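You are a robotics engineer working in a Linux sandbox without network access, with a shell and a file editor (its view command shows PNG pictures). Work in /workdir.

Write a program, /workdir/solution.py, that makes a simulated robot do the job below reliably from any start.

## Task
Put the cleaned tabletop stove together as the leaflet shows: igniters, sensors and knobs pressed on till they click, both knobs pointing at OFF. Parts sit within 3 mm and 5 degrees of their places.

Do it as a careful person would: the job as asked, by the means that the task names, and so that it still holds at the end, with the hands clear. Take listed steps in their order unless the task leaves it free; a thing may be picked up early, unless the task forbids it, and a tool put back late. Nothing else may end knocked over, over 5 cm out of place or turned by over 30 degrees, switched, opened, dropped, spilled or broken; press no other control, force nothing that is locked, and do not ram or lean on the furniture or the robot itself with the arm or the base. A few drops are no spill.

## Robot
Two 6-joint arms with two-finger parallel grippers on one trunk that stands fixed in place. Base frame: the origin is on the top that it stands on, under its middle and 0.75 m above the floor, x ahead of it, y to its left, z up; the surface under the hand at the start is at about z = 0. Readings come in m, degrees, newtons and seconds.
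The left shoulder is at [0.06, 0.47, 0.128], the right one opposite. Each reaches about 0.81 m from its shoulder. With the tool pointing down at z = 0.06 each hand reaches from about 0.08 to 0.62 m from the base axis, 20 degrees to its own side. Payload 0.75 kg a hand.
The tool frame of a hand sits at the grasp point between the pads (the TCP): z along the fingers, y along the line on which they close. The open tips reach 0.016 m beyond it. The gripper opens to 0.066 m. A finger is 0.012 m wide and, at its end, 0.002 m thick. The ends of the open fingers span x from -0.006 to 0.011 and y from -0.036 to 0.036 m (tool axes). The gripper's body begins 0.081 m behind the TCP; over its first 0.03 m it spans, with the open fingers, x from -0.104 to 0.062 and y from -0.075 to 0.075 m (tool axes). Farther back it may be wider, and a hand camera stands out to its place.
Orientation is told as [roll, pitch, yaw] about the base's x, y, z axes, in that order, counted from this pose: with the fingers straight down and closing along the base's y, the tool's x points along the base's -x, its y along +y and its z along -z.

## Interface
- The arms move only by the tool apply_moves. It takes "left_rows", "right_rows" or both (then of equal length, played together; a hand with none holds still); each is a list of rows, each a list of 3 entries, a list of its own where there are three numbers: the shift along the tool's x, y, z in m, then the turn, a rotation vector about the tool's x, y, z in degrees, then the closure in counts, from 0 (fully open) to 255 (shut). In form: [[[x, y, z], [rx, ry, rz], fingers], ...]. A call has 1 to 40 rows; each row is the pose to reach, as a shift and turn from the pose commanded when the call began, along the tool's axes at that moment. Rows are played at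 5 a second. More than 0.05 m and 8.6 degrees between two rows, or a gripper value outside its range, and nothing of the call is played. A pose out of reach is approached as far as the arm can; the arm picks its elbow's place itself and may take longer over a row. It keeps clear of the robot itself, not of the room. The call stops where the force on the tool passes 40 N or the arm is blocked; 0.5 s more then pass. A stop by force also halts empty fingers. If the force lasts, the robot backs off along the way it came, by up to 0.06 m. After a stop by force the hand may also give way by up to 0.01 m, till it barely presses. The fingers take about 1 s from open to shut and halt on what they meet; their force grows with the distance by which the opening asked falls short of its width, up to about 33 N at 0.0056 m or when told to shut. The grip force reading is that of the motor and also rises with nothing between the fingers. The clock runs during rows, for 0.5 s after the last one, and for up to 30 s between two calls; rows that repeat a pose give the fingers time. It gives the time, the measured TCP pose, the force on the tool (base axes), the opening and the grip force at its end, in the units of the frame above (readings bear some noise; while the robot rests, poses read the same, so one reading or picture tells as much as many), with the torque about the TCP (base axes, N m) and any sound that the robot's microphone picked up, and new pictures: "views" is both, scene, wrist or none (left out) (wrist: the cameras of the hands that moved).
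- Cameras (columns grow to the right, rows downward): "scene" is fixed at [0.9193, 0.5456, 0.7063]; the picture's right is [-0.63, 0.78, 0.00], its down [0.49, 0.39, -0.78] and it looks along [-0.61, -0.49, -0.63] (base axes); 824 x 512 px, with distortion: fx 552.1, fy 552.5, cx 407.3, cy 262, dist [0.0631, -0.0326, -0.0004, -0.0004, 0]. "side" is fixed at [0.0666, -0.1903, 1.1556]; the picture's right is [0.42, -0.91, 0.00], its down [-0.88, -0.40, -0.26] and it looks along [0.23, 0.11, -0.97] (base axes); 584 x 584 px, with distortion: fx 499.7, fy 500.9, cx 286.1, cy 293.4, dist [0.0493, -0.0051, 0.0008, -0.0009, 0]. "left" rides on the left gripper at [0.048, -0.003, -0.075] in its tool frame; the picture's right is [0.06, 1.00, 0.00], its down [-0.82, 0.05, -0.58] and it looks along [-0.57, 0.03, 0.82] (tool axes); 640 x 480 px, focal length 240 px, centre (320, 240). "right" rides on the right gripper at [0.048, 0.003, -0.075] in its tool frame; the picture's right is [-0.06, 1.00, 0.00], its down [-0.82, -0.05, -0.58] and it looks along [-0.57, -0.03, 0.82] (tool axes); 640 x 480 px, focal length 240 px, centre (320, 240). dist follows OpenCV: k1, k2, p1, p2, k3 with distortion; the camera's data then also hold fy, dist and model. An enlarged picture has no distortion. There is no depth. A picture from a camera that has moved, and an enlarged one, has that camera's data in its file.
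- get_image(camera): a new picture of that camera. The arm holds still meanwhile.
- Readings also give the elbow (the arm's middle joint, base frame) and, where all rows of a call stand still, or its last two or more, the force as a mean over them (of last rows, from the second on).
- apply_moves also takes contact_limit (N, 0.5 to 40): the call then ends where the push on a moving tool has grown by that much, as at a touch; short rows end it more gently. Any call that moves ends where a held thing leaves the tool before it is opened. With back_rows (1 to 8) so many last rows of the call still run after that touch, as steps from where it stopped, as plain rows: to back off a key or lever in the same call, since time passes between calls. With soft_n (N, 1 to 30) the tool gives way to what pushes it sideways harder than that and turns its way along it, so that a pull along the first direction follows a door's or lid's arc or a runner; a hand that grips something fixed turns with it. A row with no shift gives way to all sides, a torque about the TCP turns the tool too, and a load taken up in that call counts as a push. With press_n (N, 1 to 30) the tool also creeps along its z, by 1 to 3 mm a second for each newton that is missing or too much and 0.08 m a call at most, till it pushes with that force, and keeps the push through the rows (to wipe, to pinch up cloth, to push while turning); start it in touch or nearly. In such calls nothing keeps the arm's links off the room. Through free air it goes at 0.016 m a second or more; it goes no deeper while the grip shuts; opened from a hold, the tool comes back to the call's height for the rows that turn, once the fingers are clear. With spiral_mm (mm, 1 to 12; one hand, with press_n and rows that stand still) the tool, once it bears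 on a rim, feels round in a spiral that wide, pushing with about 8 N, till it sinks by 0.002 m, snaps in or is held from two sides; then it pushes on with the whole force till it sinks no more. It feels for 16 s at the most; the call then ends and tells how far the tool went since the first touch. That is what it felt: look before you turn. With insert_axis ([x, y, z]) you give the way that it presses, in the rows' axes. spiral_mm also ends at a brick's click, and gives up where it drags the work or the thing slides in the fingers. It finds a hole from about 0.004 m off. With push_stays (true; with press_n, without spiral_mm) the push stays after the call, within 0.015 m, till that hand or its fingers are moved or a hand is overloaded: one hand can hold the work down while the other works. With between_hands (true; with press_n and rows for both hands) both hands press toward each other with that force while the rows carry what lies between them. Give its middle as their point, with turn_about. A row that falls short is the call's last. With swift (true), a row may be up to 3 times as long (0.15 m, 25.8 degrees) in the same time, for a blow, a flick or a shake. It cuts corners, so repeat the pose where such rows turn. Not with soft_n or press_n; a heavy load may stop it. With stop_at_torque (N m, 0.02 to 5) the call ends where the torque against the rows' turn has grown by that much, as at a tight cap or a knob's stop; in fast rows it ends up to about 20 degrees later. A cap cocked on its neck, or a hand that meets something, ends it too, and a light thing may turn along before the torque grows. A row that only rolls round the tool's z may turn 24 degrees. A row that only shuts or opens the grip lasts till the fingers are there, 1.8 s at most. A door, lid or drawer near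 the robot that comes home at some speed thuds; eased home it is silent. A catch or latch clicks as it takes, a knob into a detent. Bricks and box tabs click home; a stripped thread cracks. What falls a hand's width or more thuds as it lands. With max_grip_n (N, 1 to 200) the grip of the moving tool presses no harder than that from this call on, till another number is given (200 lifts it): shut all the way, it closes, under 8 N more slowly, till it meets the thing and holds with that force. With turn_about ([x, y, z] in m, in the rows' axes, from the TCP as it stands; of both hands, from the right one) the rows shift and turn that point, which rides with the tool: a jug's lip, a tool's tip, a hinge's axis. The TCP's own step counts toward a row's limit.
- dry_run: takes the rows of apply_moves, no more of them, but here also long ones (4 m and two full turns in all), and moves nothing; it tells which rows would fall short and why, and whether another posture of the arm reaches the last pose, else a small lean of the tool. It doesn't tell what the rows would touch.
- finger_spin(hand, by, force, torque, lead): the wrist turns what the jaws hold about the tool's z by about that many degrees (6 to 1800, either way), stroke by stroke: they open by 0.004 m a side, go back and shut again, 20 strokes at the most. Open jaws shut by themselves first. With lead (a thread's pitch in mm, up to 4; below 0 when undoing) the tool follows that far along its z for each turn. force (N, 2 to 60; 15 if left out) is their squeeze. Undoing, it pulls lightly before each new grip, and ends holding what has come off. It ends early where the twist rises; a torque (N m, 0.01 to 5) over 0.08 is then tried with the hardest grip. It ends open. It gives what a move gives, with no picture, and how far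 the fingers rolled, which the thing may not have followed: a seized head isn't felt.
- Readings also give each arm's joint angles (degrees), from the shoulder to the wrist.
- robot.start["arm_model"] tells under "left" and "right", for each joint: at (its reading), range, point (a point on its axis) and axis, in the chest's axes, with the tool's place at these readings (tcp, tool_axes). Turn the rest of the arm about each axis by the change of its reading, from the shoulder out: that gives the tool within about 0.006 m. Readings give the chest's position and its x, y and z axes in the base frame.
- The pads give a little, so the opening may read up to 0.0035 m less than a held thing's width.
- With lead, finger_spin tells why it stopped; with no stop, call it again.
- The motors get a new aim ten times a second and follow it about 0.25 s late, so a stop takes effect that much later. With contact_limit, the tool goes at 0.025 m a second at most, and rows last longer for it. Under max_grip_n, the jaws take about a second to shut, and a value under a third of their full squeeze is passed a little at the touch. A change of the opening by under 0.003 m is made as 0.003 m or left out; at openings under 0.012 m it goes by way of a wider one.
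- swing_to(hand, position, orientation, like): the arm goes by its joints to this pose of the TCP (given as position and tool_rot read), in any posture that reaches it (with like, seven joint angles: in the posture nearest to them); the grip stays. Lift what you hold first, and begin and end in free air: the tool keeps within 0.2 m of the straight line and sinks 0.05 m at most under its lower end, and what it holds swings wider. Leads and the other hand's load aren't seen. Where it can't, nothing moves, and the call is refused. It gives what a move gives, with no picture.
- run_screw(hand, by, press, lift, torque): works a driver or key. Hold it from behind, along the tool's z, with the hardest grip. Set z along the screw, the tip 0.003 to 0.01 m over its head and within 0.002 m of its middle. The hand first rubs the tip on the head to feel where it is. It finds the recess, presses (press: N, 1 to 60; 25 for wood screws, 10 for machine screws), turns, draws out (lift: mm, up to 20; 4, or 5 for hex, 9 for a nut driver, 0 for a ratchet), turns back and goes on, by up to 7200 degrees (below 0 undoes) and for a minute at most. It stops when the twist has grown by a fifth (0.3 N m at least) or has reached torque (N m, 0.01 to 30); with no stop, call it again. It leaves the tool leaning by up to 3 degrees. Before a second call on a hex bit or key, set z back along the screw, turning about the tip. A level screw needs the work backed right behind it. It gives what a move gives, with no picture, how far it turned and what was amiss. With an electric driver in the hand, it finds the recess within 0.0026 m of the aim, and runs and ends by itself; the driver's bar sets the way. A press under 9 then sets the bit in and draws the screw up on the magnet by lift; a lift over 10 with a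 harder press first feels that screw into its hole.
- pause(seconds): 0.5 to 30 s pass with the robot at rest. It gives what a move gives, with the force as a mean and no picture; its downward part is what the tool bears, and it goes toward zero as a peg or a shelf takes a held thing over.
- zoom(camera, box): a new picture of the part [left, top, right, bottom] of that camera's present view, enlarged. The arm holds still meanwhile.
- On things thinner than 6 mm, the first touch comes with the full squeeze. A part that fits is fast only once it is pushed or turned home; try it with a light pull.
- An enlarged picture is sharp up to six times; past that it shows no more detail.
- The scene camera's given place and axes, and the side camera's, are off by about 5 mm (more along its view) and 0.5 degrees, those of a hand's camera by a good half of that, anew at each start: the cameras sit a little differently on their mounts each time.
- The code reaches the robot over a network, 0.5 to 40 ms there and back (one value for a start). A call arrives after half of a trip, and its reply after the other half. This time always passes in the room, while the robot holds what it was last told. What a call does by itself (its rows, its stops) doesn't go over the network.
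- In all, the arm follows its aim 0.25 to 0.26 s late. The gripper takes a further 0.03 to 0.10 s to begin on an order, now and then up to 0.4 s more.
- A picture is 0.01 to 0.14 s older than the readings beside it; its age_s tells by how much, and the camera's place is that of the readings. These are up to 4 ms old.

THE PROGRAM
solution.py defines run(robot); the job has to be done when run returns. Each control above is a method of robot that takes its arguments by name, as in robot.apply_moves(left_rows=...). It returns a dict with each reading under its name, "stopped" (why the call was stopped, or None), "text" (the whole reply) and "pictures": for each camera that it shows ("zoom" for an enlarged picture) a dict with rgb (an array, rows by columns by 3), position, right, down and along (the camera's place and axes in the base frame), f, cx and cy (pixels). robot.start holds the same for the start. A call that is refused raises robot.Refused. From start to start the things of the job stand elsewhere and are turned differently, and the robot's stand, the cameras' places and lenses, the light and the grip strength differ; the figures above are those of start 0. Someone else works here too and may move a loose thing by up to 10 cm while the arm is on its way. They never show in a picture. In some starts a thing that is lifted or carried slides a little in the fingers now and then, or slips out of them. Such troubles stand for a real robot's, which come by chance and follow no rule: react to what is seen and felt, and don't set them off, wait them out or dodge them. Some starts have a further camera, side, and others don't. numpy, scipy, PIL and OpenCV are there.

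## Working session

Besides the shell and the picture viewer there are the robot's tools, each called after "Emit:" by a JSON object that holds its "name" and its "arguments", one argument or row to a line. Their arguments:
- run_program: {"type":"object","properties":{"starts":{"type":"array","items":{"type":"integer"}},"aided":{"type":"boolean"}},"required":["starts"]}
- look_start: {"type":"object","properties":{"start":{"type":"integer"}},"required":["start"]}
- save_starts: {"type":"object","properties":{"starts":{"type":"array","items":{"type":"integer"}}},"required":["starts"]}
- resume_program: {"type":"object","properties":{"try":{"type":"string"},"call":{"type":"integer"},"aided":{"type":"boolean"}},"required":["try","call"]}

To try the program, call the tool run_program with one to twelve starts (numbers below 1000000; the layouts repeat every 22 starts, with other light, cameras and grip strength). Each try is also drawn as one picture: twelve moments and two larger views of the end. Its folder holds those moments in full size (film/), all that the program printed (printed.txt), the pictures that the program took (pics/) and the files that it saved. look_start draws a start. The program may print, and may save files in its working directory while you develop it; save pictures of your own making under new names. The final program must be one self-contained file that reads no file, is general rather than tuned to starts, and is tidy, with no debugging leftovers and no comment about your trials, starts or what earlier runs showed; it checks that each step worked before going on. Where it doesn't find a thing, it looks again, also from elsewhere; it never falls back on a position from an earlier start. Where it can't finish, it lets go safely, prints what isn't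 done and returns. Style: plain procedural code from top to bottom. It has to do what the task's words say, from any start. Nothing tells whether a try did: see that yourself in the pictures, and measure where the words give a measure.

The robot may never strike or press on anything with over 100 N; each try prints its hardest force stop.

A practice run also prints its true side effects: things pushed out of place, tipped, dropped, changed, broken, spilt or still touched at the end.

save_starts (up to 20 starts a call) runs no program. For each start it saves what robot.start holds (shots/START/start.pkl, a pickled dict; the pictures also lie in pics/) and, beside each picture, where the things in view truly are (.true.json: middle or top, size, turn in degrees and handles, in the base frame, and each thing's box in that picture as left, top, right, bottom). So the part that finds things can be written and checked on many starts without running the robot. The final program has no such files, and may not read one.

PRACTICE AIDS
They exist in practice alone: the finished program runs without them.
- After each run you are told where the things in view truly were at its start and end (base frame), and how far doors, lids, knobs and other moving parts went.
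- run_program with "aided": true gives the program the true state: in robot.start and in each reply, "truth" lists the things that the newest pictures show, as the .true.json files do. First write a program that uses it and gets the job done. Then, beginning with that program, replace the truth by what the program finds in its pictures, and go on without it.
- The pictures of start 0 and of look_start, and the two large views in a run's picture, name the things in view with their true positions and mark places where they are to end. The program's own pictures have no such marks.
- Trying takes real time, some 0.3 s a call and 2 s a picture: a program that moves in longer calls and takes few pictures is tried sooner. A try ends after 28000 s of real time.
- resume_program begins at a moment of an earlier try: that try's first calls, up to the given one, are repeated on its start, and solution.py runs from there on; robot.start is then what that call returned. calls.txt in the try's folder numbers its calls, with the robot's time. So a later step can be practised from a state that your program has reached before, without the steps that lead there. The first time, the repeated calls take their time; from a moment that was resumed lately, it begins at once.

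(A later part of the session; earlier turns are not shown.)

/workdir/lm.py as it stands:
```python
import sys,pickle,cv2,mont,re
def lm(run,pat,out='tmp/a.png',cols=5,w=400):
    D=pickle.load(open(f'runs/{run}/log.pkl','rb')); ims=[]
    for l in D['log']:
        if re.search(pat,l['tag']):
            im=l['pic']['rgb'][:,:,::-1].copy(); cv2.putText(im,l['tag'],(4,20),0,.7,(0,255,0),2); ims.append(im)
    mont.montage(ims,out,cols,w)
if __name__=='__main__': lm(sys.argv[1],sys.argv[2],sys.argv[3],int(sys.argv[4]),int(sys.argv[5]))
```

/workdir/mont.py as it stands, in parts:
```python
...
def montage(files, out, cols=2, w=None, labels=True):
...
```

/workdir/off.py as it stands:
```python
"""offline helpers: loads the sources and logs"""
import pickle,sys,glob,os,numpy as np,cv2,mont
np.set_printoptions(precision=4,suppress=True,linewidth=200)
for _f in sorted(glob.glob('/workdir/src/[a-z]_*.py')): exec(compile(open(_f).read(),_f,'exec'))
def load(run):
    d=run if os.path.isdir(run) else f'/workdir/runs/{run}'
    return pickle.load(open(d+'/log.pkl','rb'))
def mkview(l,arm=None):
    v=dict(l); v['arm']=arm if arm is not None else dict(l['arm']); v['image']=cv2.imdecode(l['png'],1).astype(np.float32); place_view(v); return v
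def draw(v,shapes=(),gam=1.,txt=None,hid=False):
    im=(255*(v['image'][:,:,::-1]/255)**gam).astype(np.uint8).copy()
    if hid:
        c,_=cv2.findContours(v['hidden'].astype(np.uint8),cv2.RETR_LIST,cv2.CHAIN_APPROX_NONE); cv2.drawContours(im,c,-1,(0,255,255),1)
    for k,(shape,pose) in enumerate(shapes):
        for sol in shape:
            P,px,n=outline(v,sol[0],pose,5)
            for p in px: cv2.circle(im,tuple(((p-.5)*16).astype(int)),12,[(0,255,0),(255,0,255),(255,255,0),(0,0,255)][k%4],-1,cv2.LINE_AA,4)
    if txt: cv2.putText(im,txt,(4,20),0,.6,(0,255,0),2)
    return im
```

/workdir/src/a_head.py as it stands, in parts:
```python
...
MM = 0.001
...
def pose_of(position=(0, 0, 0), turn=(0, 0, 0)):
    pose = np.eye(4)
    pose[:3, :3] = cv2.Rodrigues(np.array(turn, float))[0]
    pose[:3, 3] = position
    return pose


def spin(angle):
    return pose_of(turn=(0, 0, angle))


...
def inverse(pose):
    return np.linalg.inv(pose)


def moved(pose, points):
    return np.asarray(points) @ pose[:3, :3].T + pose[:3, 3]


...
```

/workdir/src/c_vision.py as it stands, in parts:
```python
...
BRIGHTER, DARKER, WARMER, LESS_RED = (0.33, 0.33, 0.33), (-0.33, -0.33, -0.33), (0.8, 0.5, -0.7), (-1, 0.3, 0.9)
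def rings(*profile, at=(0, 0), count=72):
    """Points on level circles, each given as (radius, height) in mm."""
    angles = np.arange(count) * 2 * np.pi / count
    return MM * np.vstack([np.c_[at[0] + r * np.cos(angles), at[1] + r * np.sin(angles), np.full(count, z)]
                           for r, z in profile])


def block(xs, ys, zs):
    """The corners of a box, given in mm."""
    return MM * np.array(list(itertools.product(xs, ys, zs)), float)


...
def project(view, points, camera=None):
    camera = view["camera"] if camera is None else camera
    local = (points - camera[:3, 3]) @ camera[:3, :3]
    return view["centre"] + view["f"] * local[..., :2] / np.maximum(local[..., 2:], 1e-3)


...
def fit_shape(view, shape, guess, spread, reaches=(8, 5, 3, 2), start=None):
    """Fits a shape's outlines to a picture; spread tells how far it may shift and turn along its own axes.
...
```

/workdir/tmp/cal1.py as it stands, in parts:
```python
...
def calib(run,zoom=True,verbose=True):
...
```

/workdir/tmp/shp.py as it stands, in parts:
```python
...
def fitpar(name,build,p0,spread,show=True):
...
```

View /workdir/tmp/a.png

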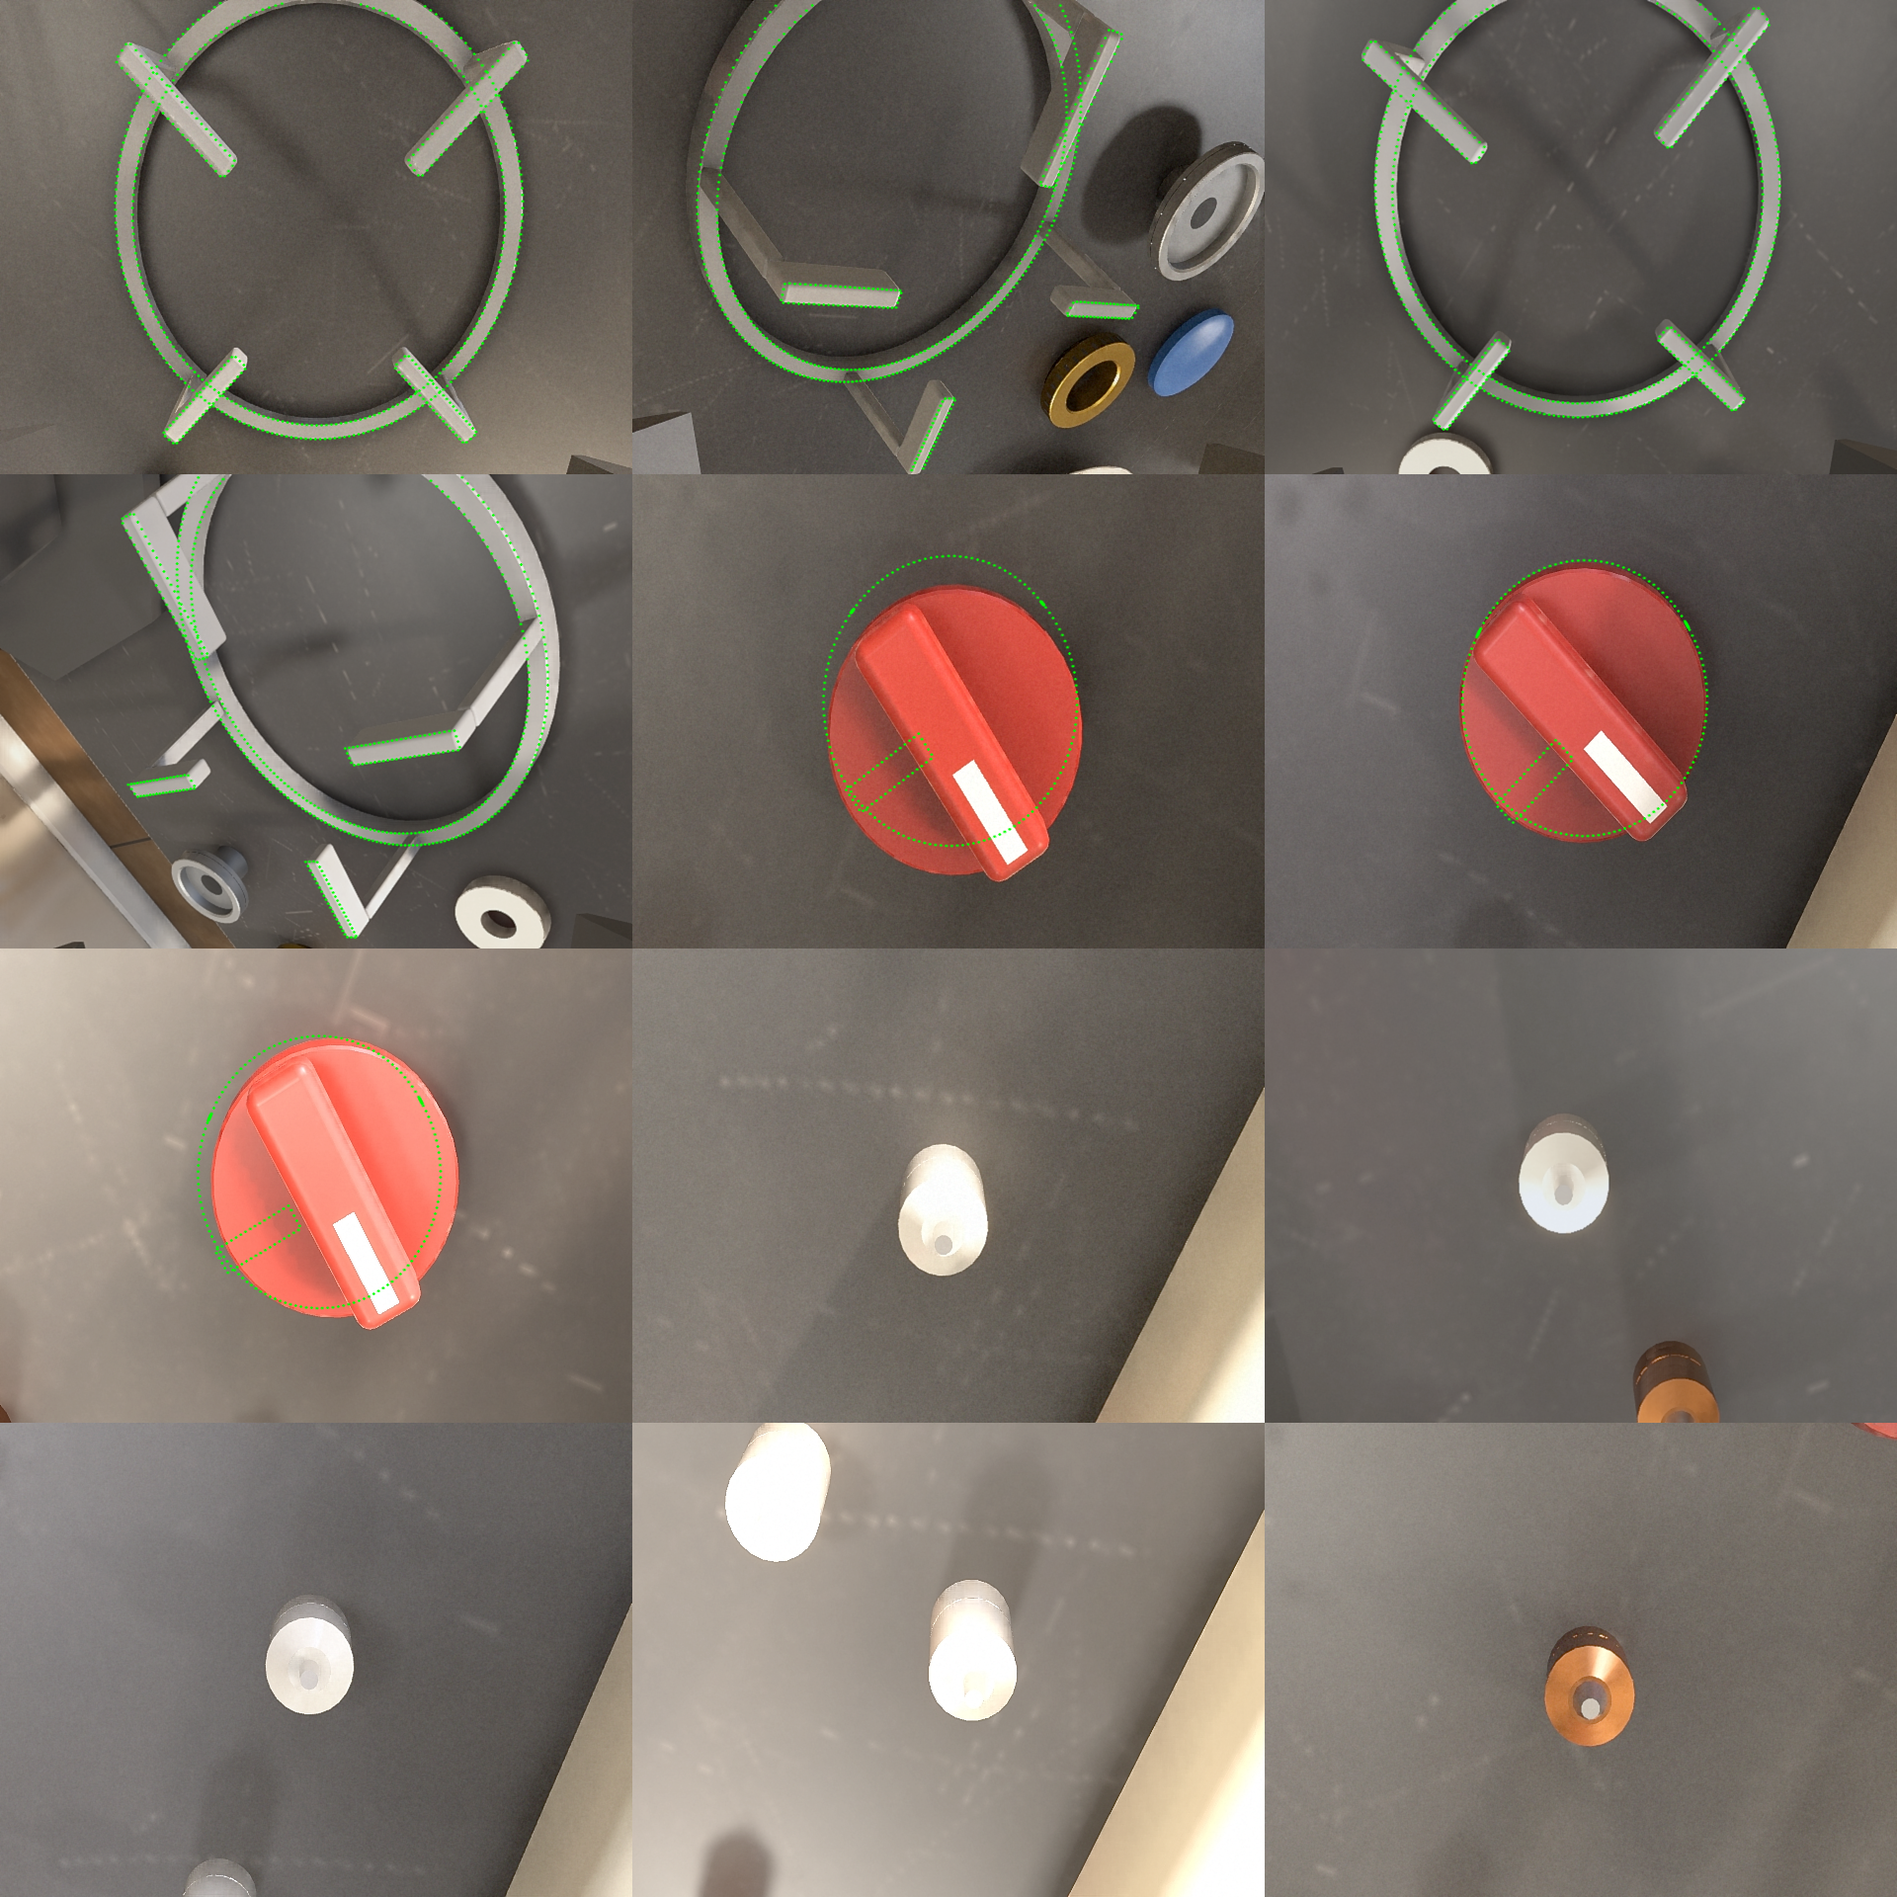

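```bash
cd /workdir && cat > tmp/shp3.py <<'E'
import sys; sys.path.insert(0,'/workdir/tmp')
from shp import *
def knob(p):
    S=spin(np.pi/2)
    return [(rings((p[0],0),(p[0],p[1])),LESS_RED),(moved(S,block((p[2],p[3]),(-p[4],p[4]),(25,))),(0,-.5,-.5))]
def plug(p):
    return [(rings((6,0),(6,p[0]),count=36),None),(rings((6,p[0]),count=36),None),(rings((p[1],34),count=24),None)]
ims=fitpar('stove knob',knob,[18,6,3.5,15.5,1.5],[.5,3,2,2,1])
ims+=fitpar('flame sensor',plug,[22,1.2],[3,.3])
ims+=fitpar('igniter',plug,[22,1.2],[3,.3])[:2]
mont.montage(ims,'tmp/a.png',3,640)
E
python3 tmp/shp3.py;  python3 lm.py 011_start0 'sensor_show(0_0|-90_0)' tmp/b.png 2 640
```

```text
stove knob [17.99 11.67  1.89 15.55  1.69] med 0.23
    014_start0 41 left [ 1.9 -2.8] -0.3 ['0.91', '1.00']
    014_start17 35 left [-0.2 -0.3] -0.5 ['0.92', '1.00']
    014_start11 43 left [2.1 0.5] 1.1 ['0.57', '0.80']
flame sensor [26.51  1.21] med 0.83
    014_start0 39 left [ 1.6 -2.4] -0.5 ['0.57', '0.48', '0.56']
igniter [25.91  1.24] med 0.76
    014_start0 43 left [ 0.7 -3.5] -0.8 ['0.74', '0.40', '0.44']
    014_start0 73 right [ 1.8 -2.1] 1.0 ['0.31', '0.38', '0.88']
    014_start17 33 left [-1.3 -0.1] 0.2 ['0.63', '0.46', '0.50']
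    014_start11 41 left [2.8 1.8] -1.6 ['0.73', '0.42', '0.25']
```

View /workdir/tmp/a.png

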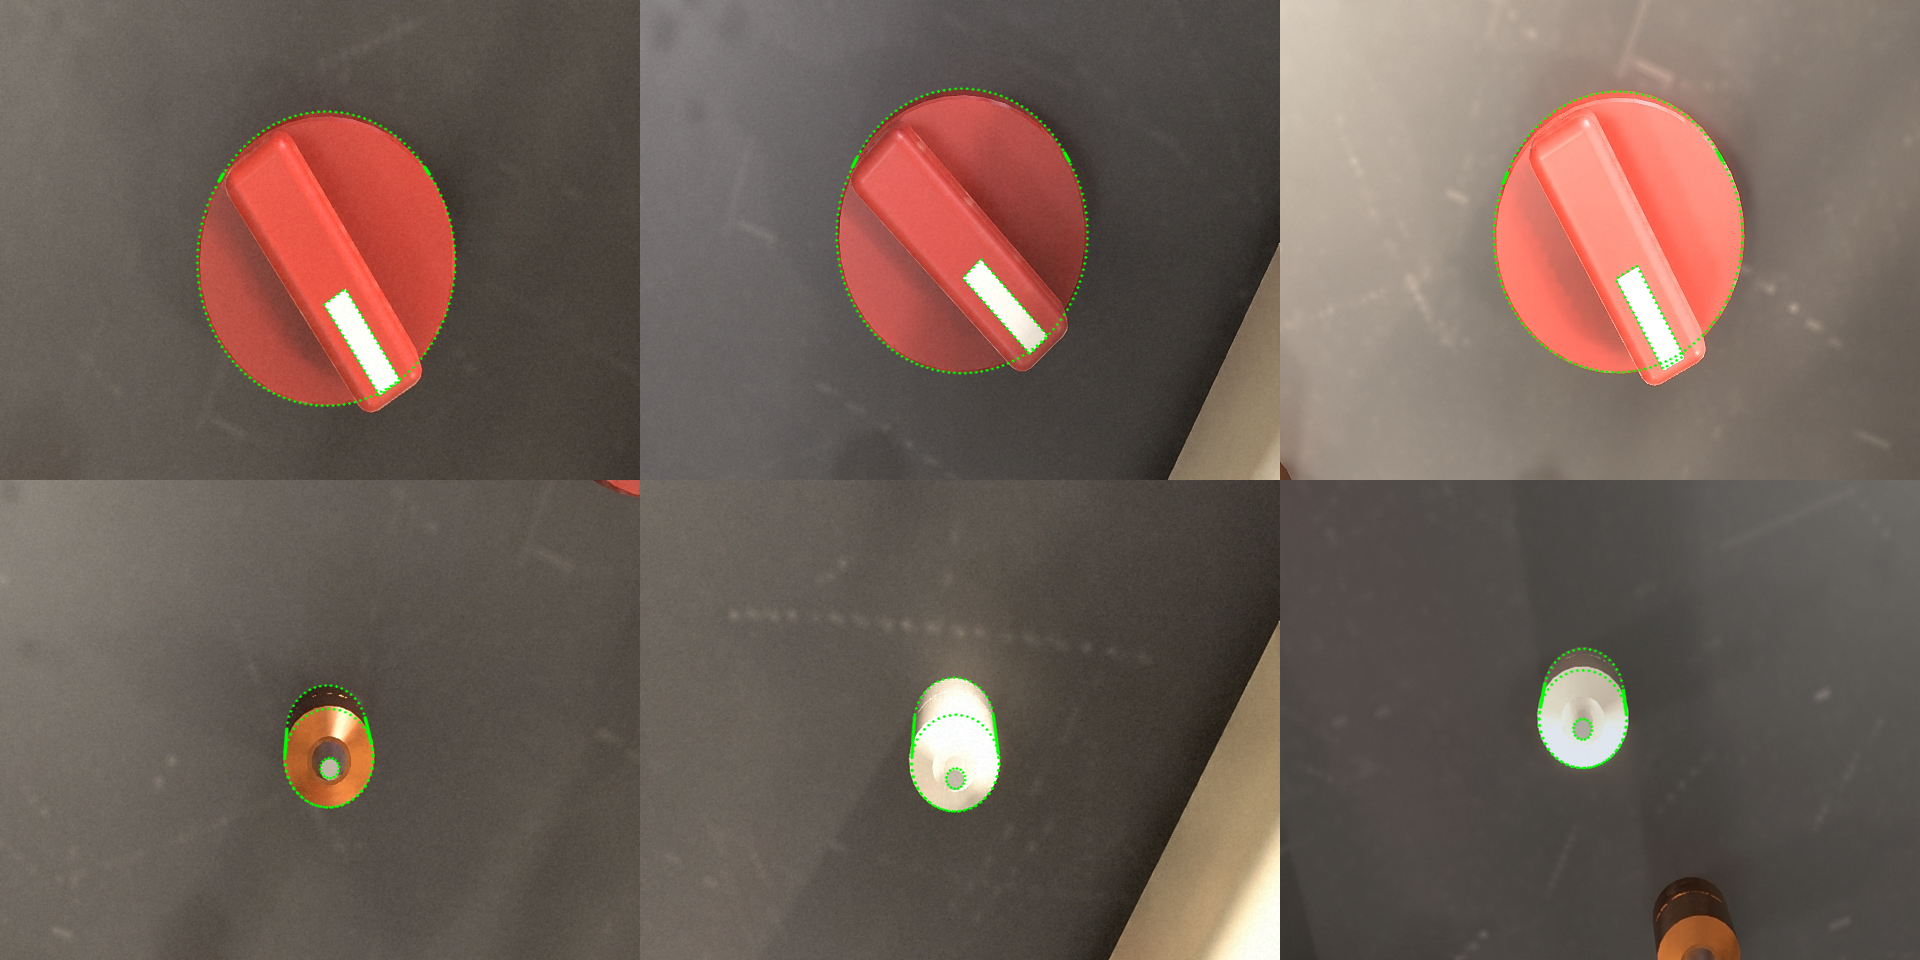

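View /workdir/tmp/b.png

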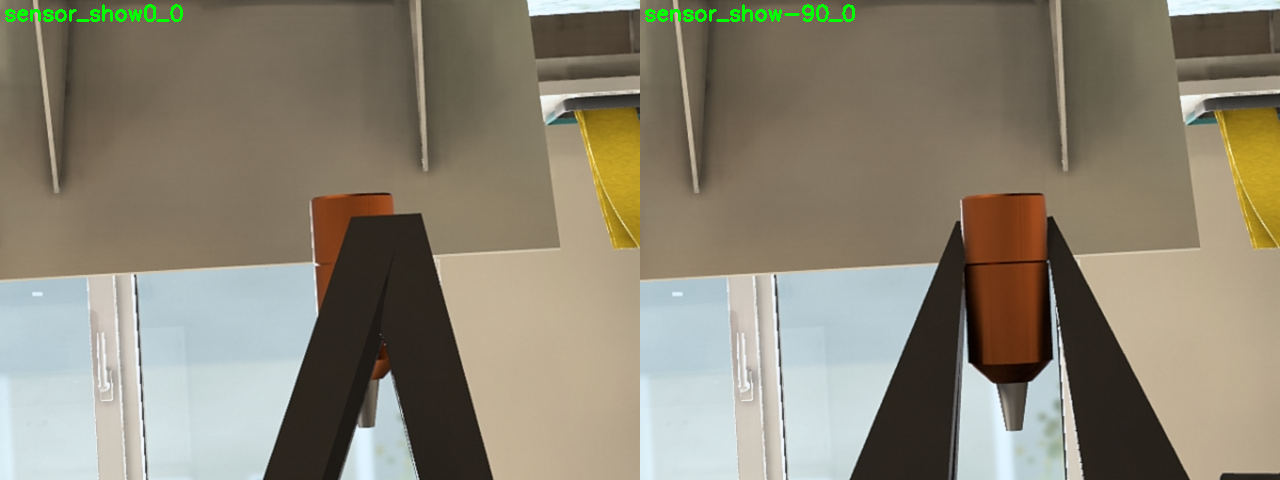

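```bash
cd /workdir && cat > tmp/obs.py <<'E'
import sys; sys.path.insert(0,'/workdir')
from off import *
ims=[]
for r,ids in (('014_start0',(15,45,46)),('014_start17',(15,37,38)),('014_start11',(15,17,14))):
    L=load(r); st=L['stove'].copy(); st[2,3]=0
    for i in ids:
        v=mkview(L['views'][i])
        base=[(block((110,230),(-215,215),(0,30)),None)]
        board=[(MM*np.array([[115,-200,30],[115,200,30],[215,200,330],[215,-200,330.]]),None)]
        foot=[(rings((55,0),(55,60)),None),(rings((105,0),at=(60,470)),None),(rings((105,0),at=(60,-470)),None)]
        im=draw(v,[(base,st),(board,st),(foot,np.eye(4))],.7)
        ims.append(cv2.resize(im[:300],None,fx=1,fy=1))
mont.montage(ims,'tmp/a.png',3,640)
E
python3 tmp/obs.py
```

```text
(no output)
```

View /workdir/tmp/a.png

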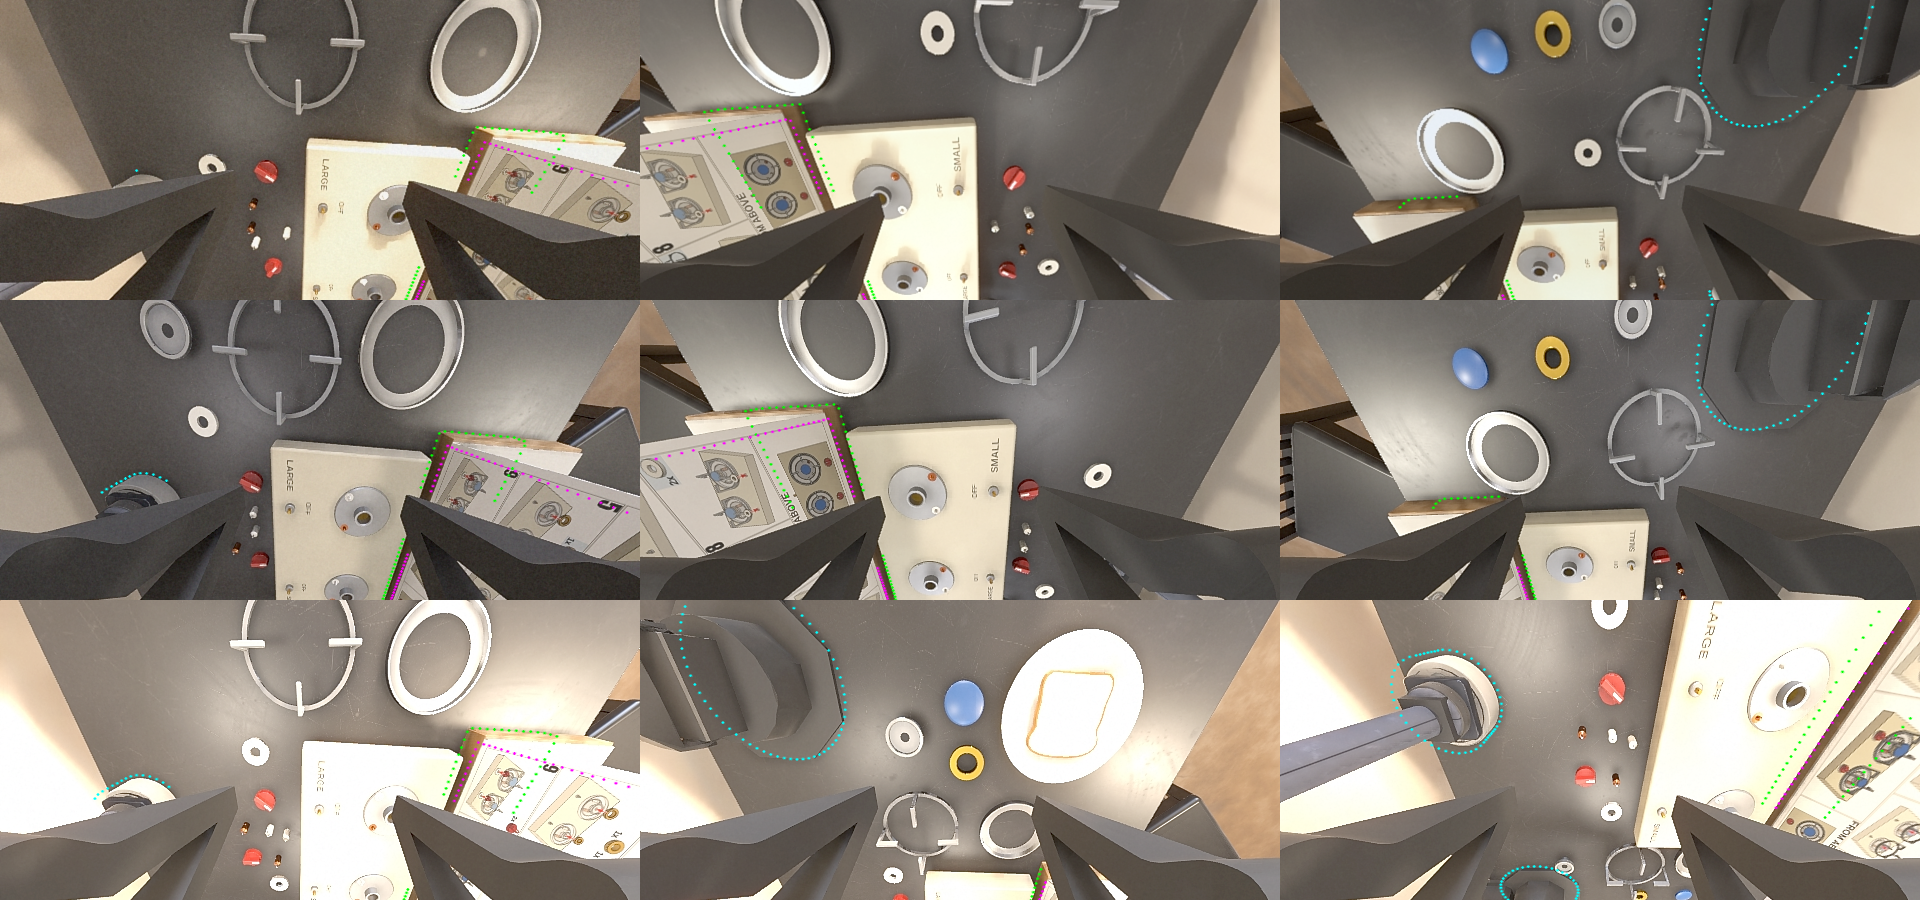

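```bash
cd /workdir && cat > tmp/obs2.py <<'E'
import sys; sys.path.insert(0,'/workdir'); sys.path.insert(0,'/workdir/tmp')
from off import *
import cal1
from scipy.optimize import least_squares
L,arms,views,st=cal1.calib('013_start0',False,False); st=st.copy(); st[2,3]=0
# corners read from the pictures (left first view, right first view)
vl=[v for v in views if v['arm']['name']=='left'][0]; vr=[v for v in views if v['arm']['name']=='right'][0]
def ray(v,p):
    d=v['camera'][:3,:3]@np.r_[(np.array(p)-v['centre'])/v['f'],1]; return v['camera'][:3,3],d/np.linalg.norm(d)
def tri(rs):
    A=sum(np.eye(3)-np.outer(d,d) for o,d in rs); b=sum((np.eye(3)-np.outer(d,d))@o for o,d in rs); return np.linalg.solve(A,b)
p=tri([ray(vl,(237,378)),ray(vr,(868-640,455))]); print(moved(inverse(st),p)/MM)
ims=[]
for v in views[:14]:
    board=[(MM*np.array([[120,-205,30],[120,205,30],[*((moved(inverse(st),p)/MM)*[1,-1,1])],[*(moved(inverse(st),p)/MM)]]),None)]
    im=draw(v,[],.7); P=project(v,moved(st,board[0][0])); cv2.polylines(im,[P.astype(np.int32)],True,(0,255,0),1); ims.append(im)
mont.montage([ims[i] for i in (0,2,3,7,9,10)],'tmp/a.png',3,640)
L=load('014_start0')
V=[mkview(L['views'][17])]
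for z in (10,15,20,25):
    g=pose_of((.47,.43,0))
    print(z,[(r,round(fit_shape(V[0],[(rings((r,z)),DARKER)],g,[.03,.03,1e-5,1e-5,1e-5,1e-5],(30,20,10,5,3,2))[1],2)) for r in (90,95,98,100,102,105,110)])
E
python3 tmp/obs2.py
```

```text
[ 0.2317  0.1506 -0.3455 -1.7263 -0.9389  2.413 ] [-0.4945  3.2711  6.9977] [-0.338  -0.099   0.0137]
[ 0.0709  0.4338 -0.3328 -1.8264  1.2797  2.6881] [-0.6815 -0.2145  1.3041] [-0.1236 -0.0069  0.0913]
[ 0.4293 -0.0591  0.0571] -0.37208858626813945
[ 258.9929 -211.6166  317.6876]
10 [(90, np.float64(0.31)), (95, np.float64(0.21)), (98, np.float64(0.32)), (100, np.float64(0.46)), (102, np.float64(0.79)), (105, np.float64(0.51)), (110, np.float64(0.25))]
15 [(90, np.float64(0.26)), (95, np.float64(0.26)), (98, np.float64(0.32)), (100, np.float64(0.66)), (102, np.float64(1.0)), (105, np.float64(0.35)), (110, np.float64(0.24))]
20 [(90, np.float64(0.23)), (95, np.float64(0.26)), (98, np.float64(0.54)), (100, np.float64(1.0)), (102, np.float64(0.58)), (105, np.float64(0.3)), (110, np.float64(0.2))]
25 [(90, np.float64(0.25)), (95, np.float64(0.3)), (98, np.float64(0.75)), (100, np.float64(0.78)), (102, np.float64(0.39)), (105, np.float64(0.27)), (110, np.float64(0.17))]
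```

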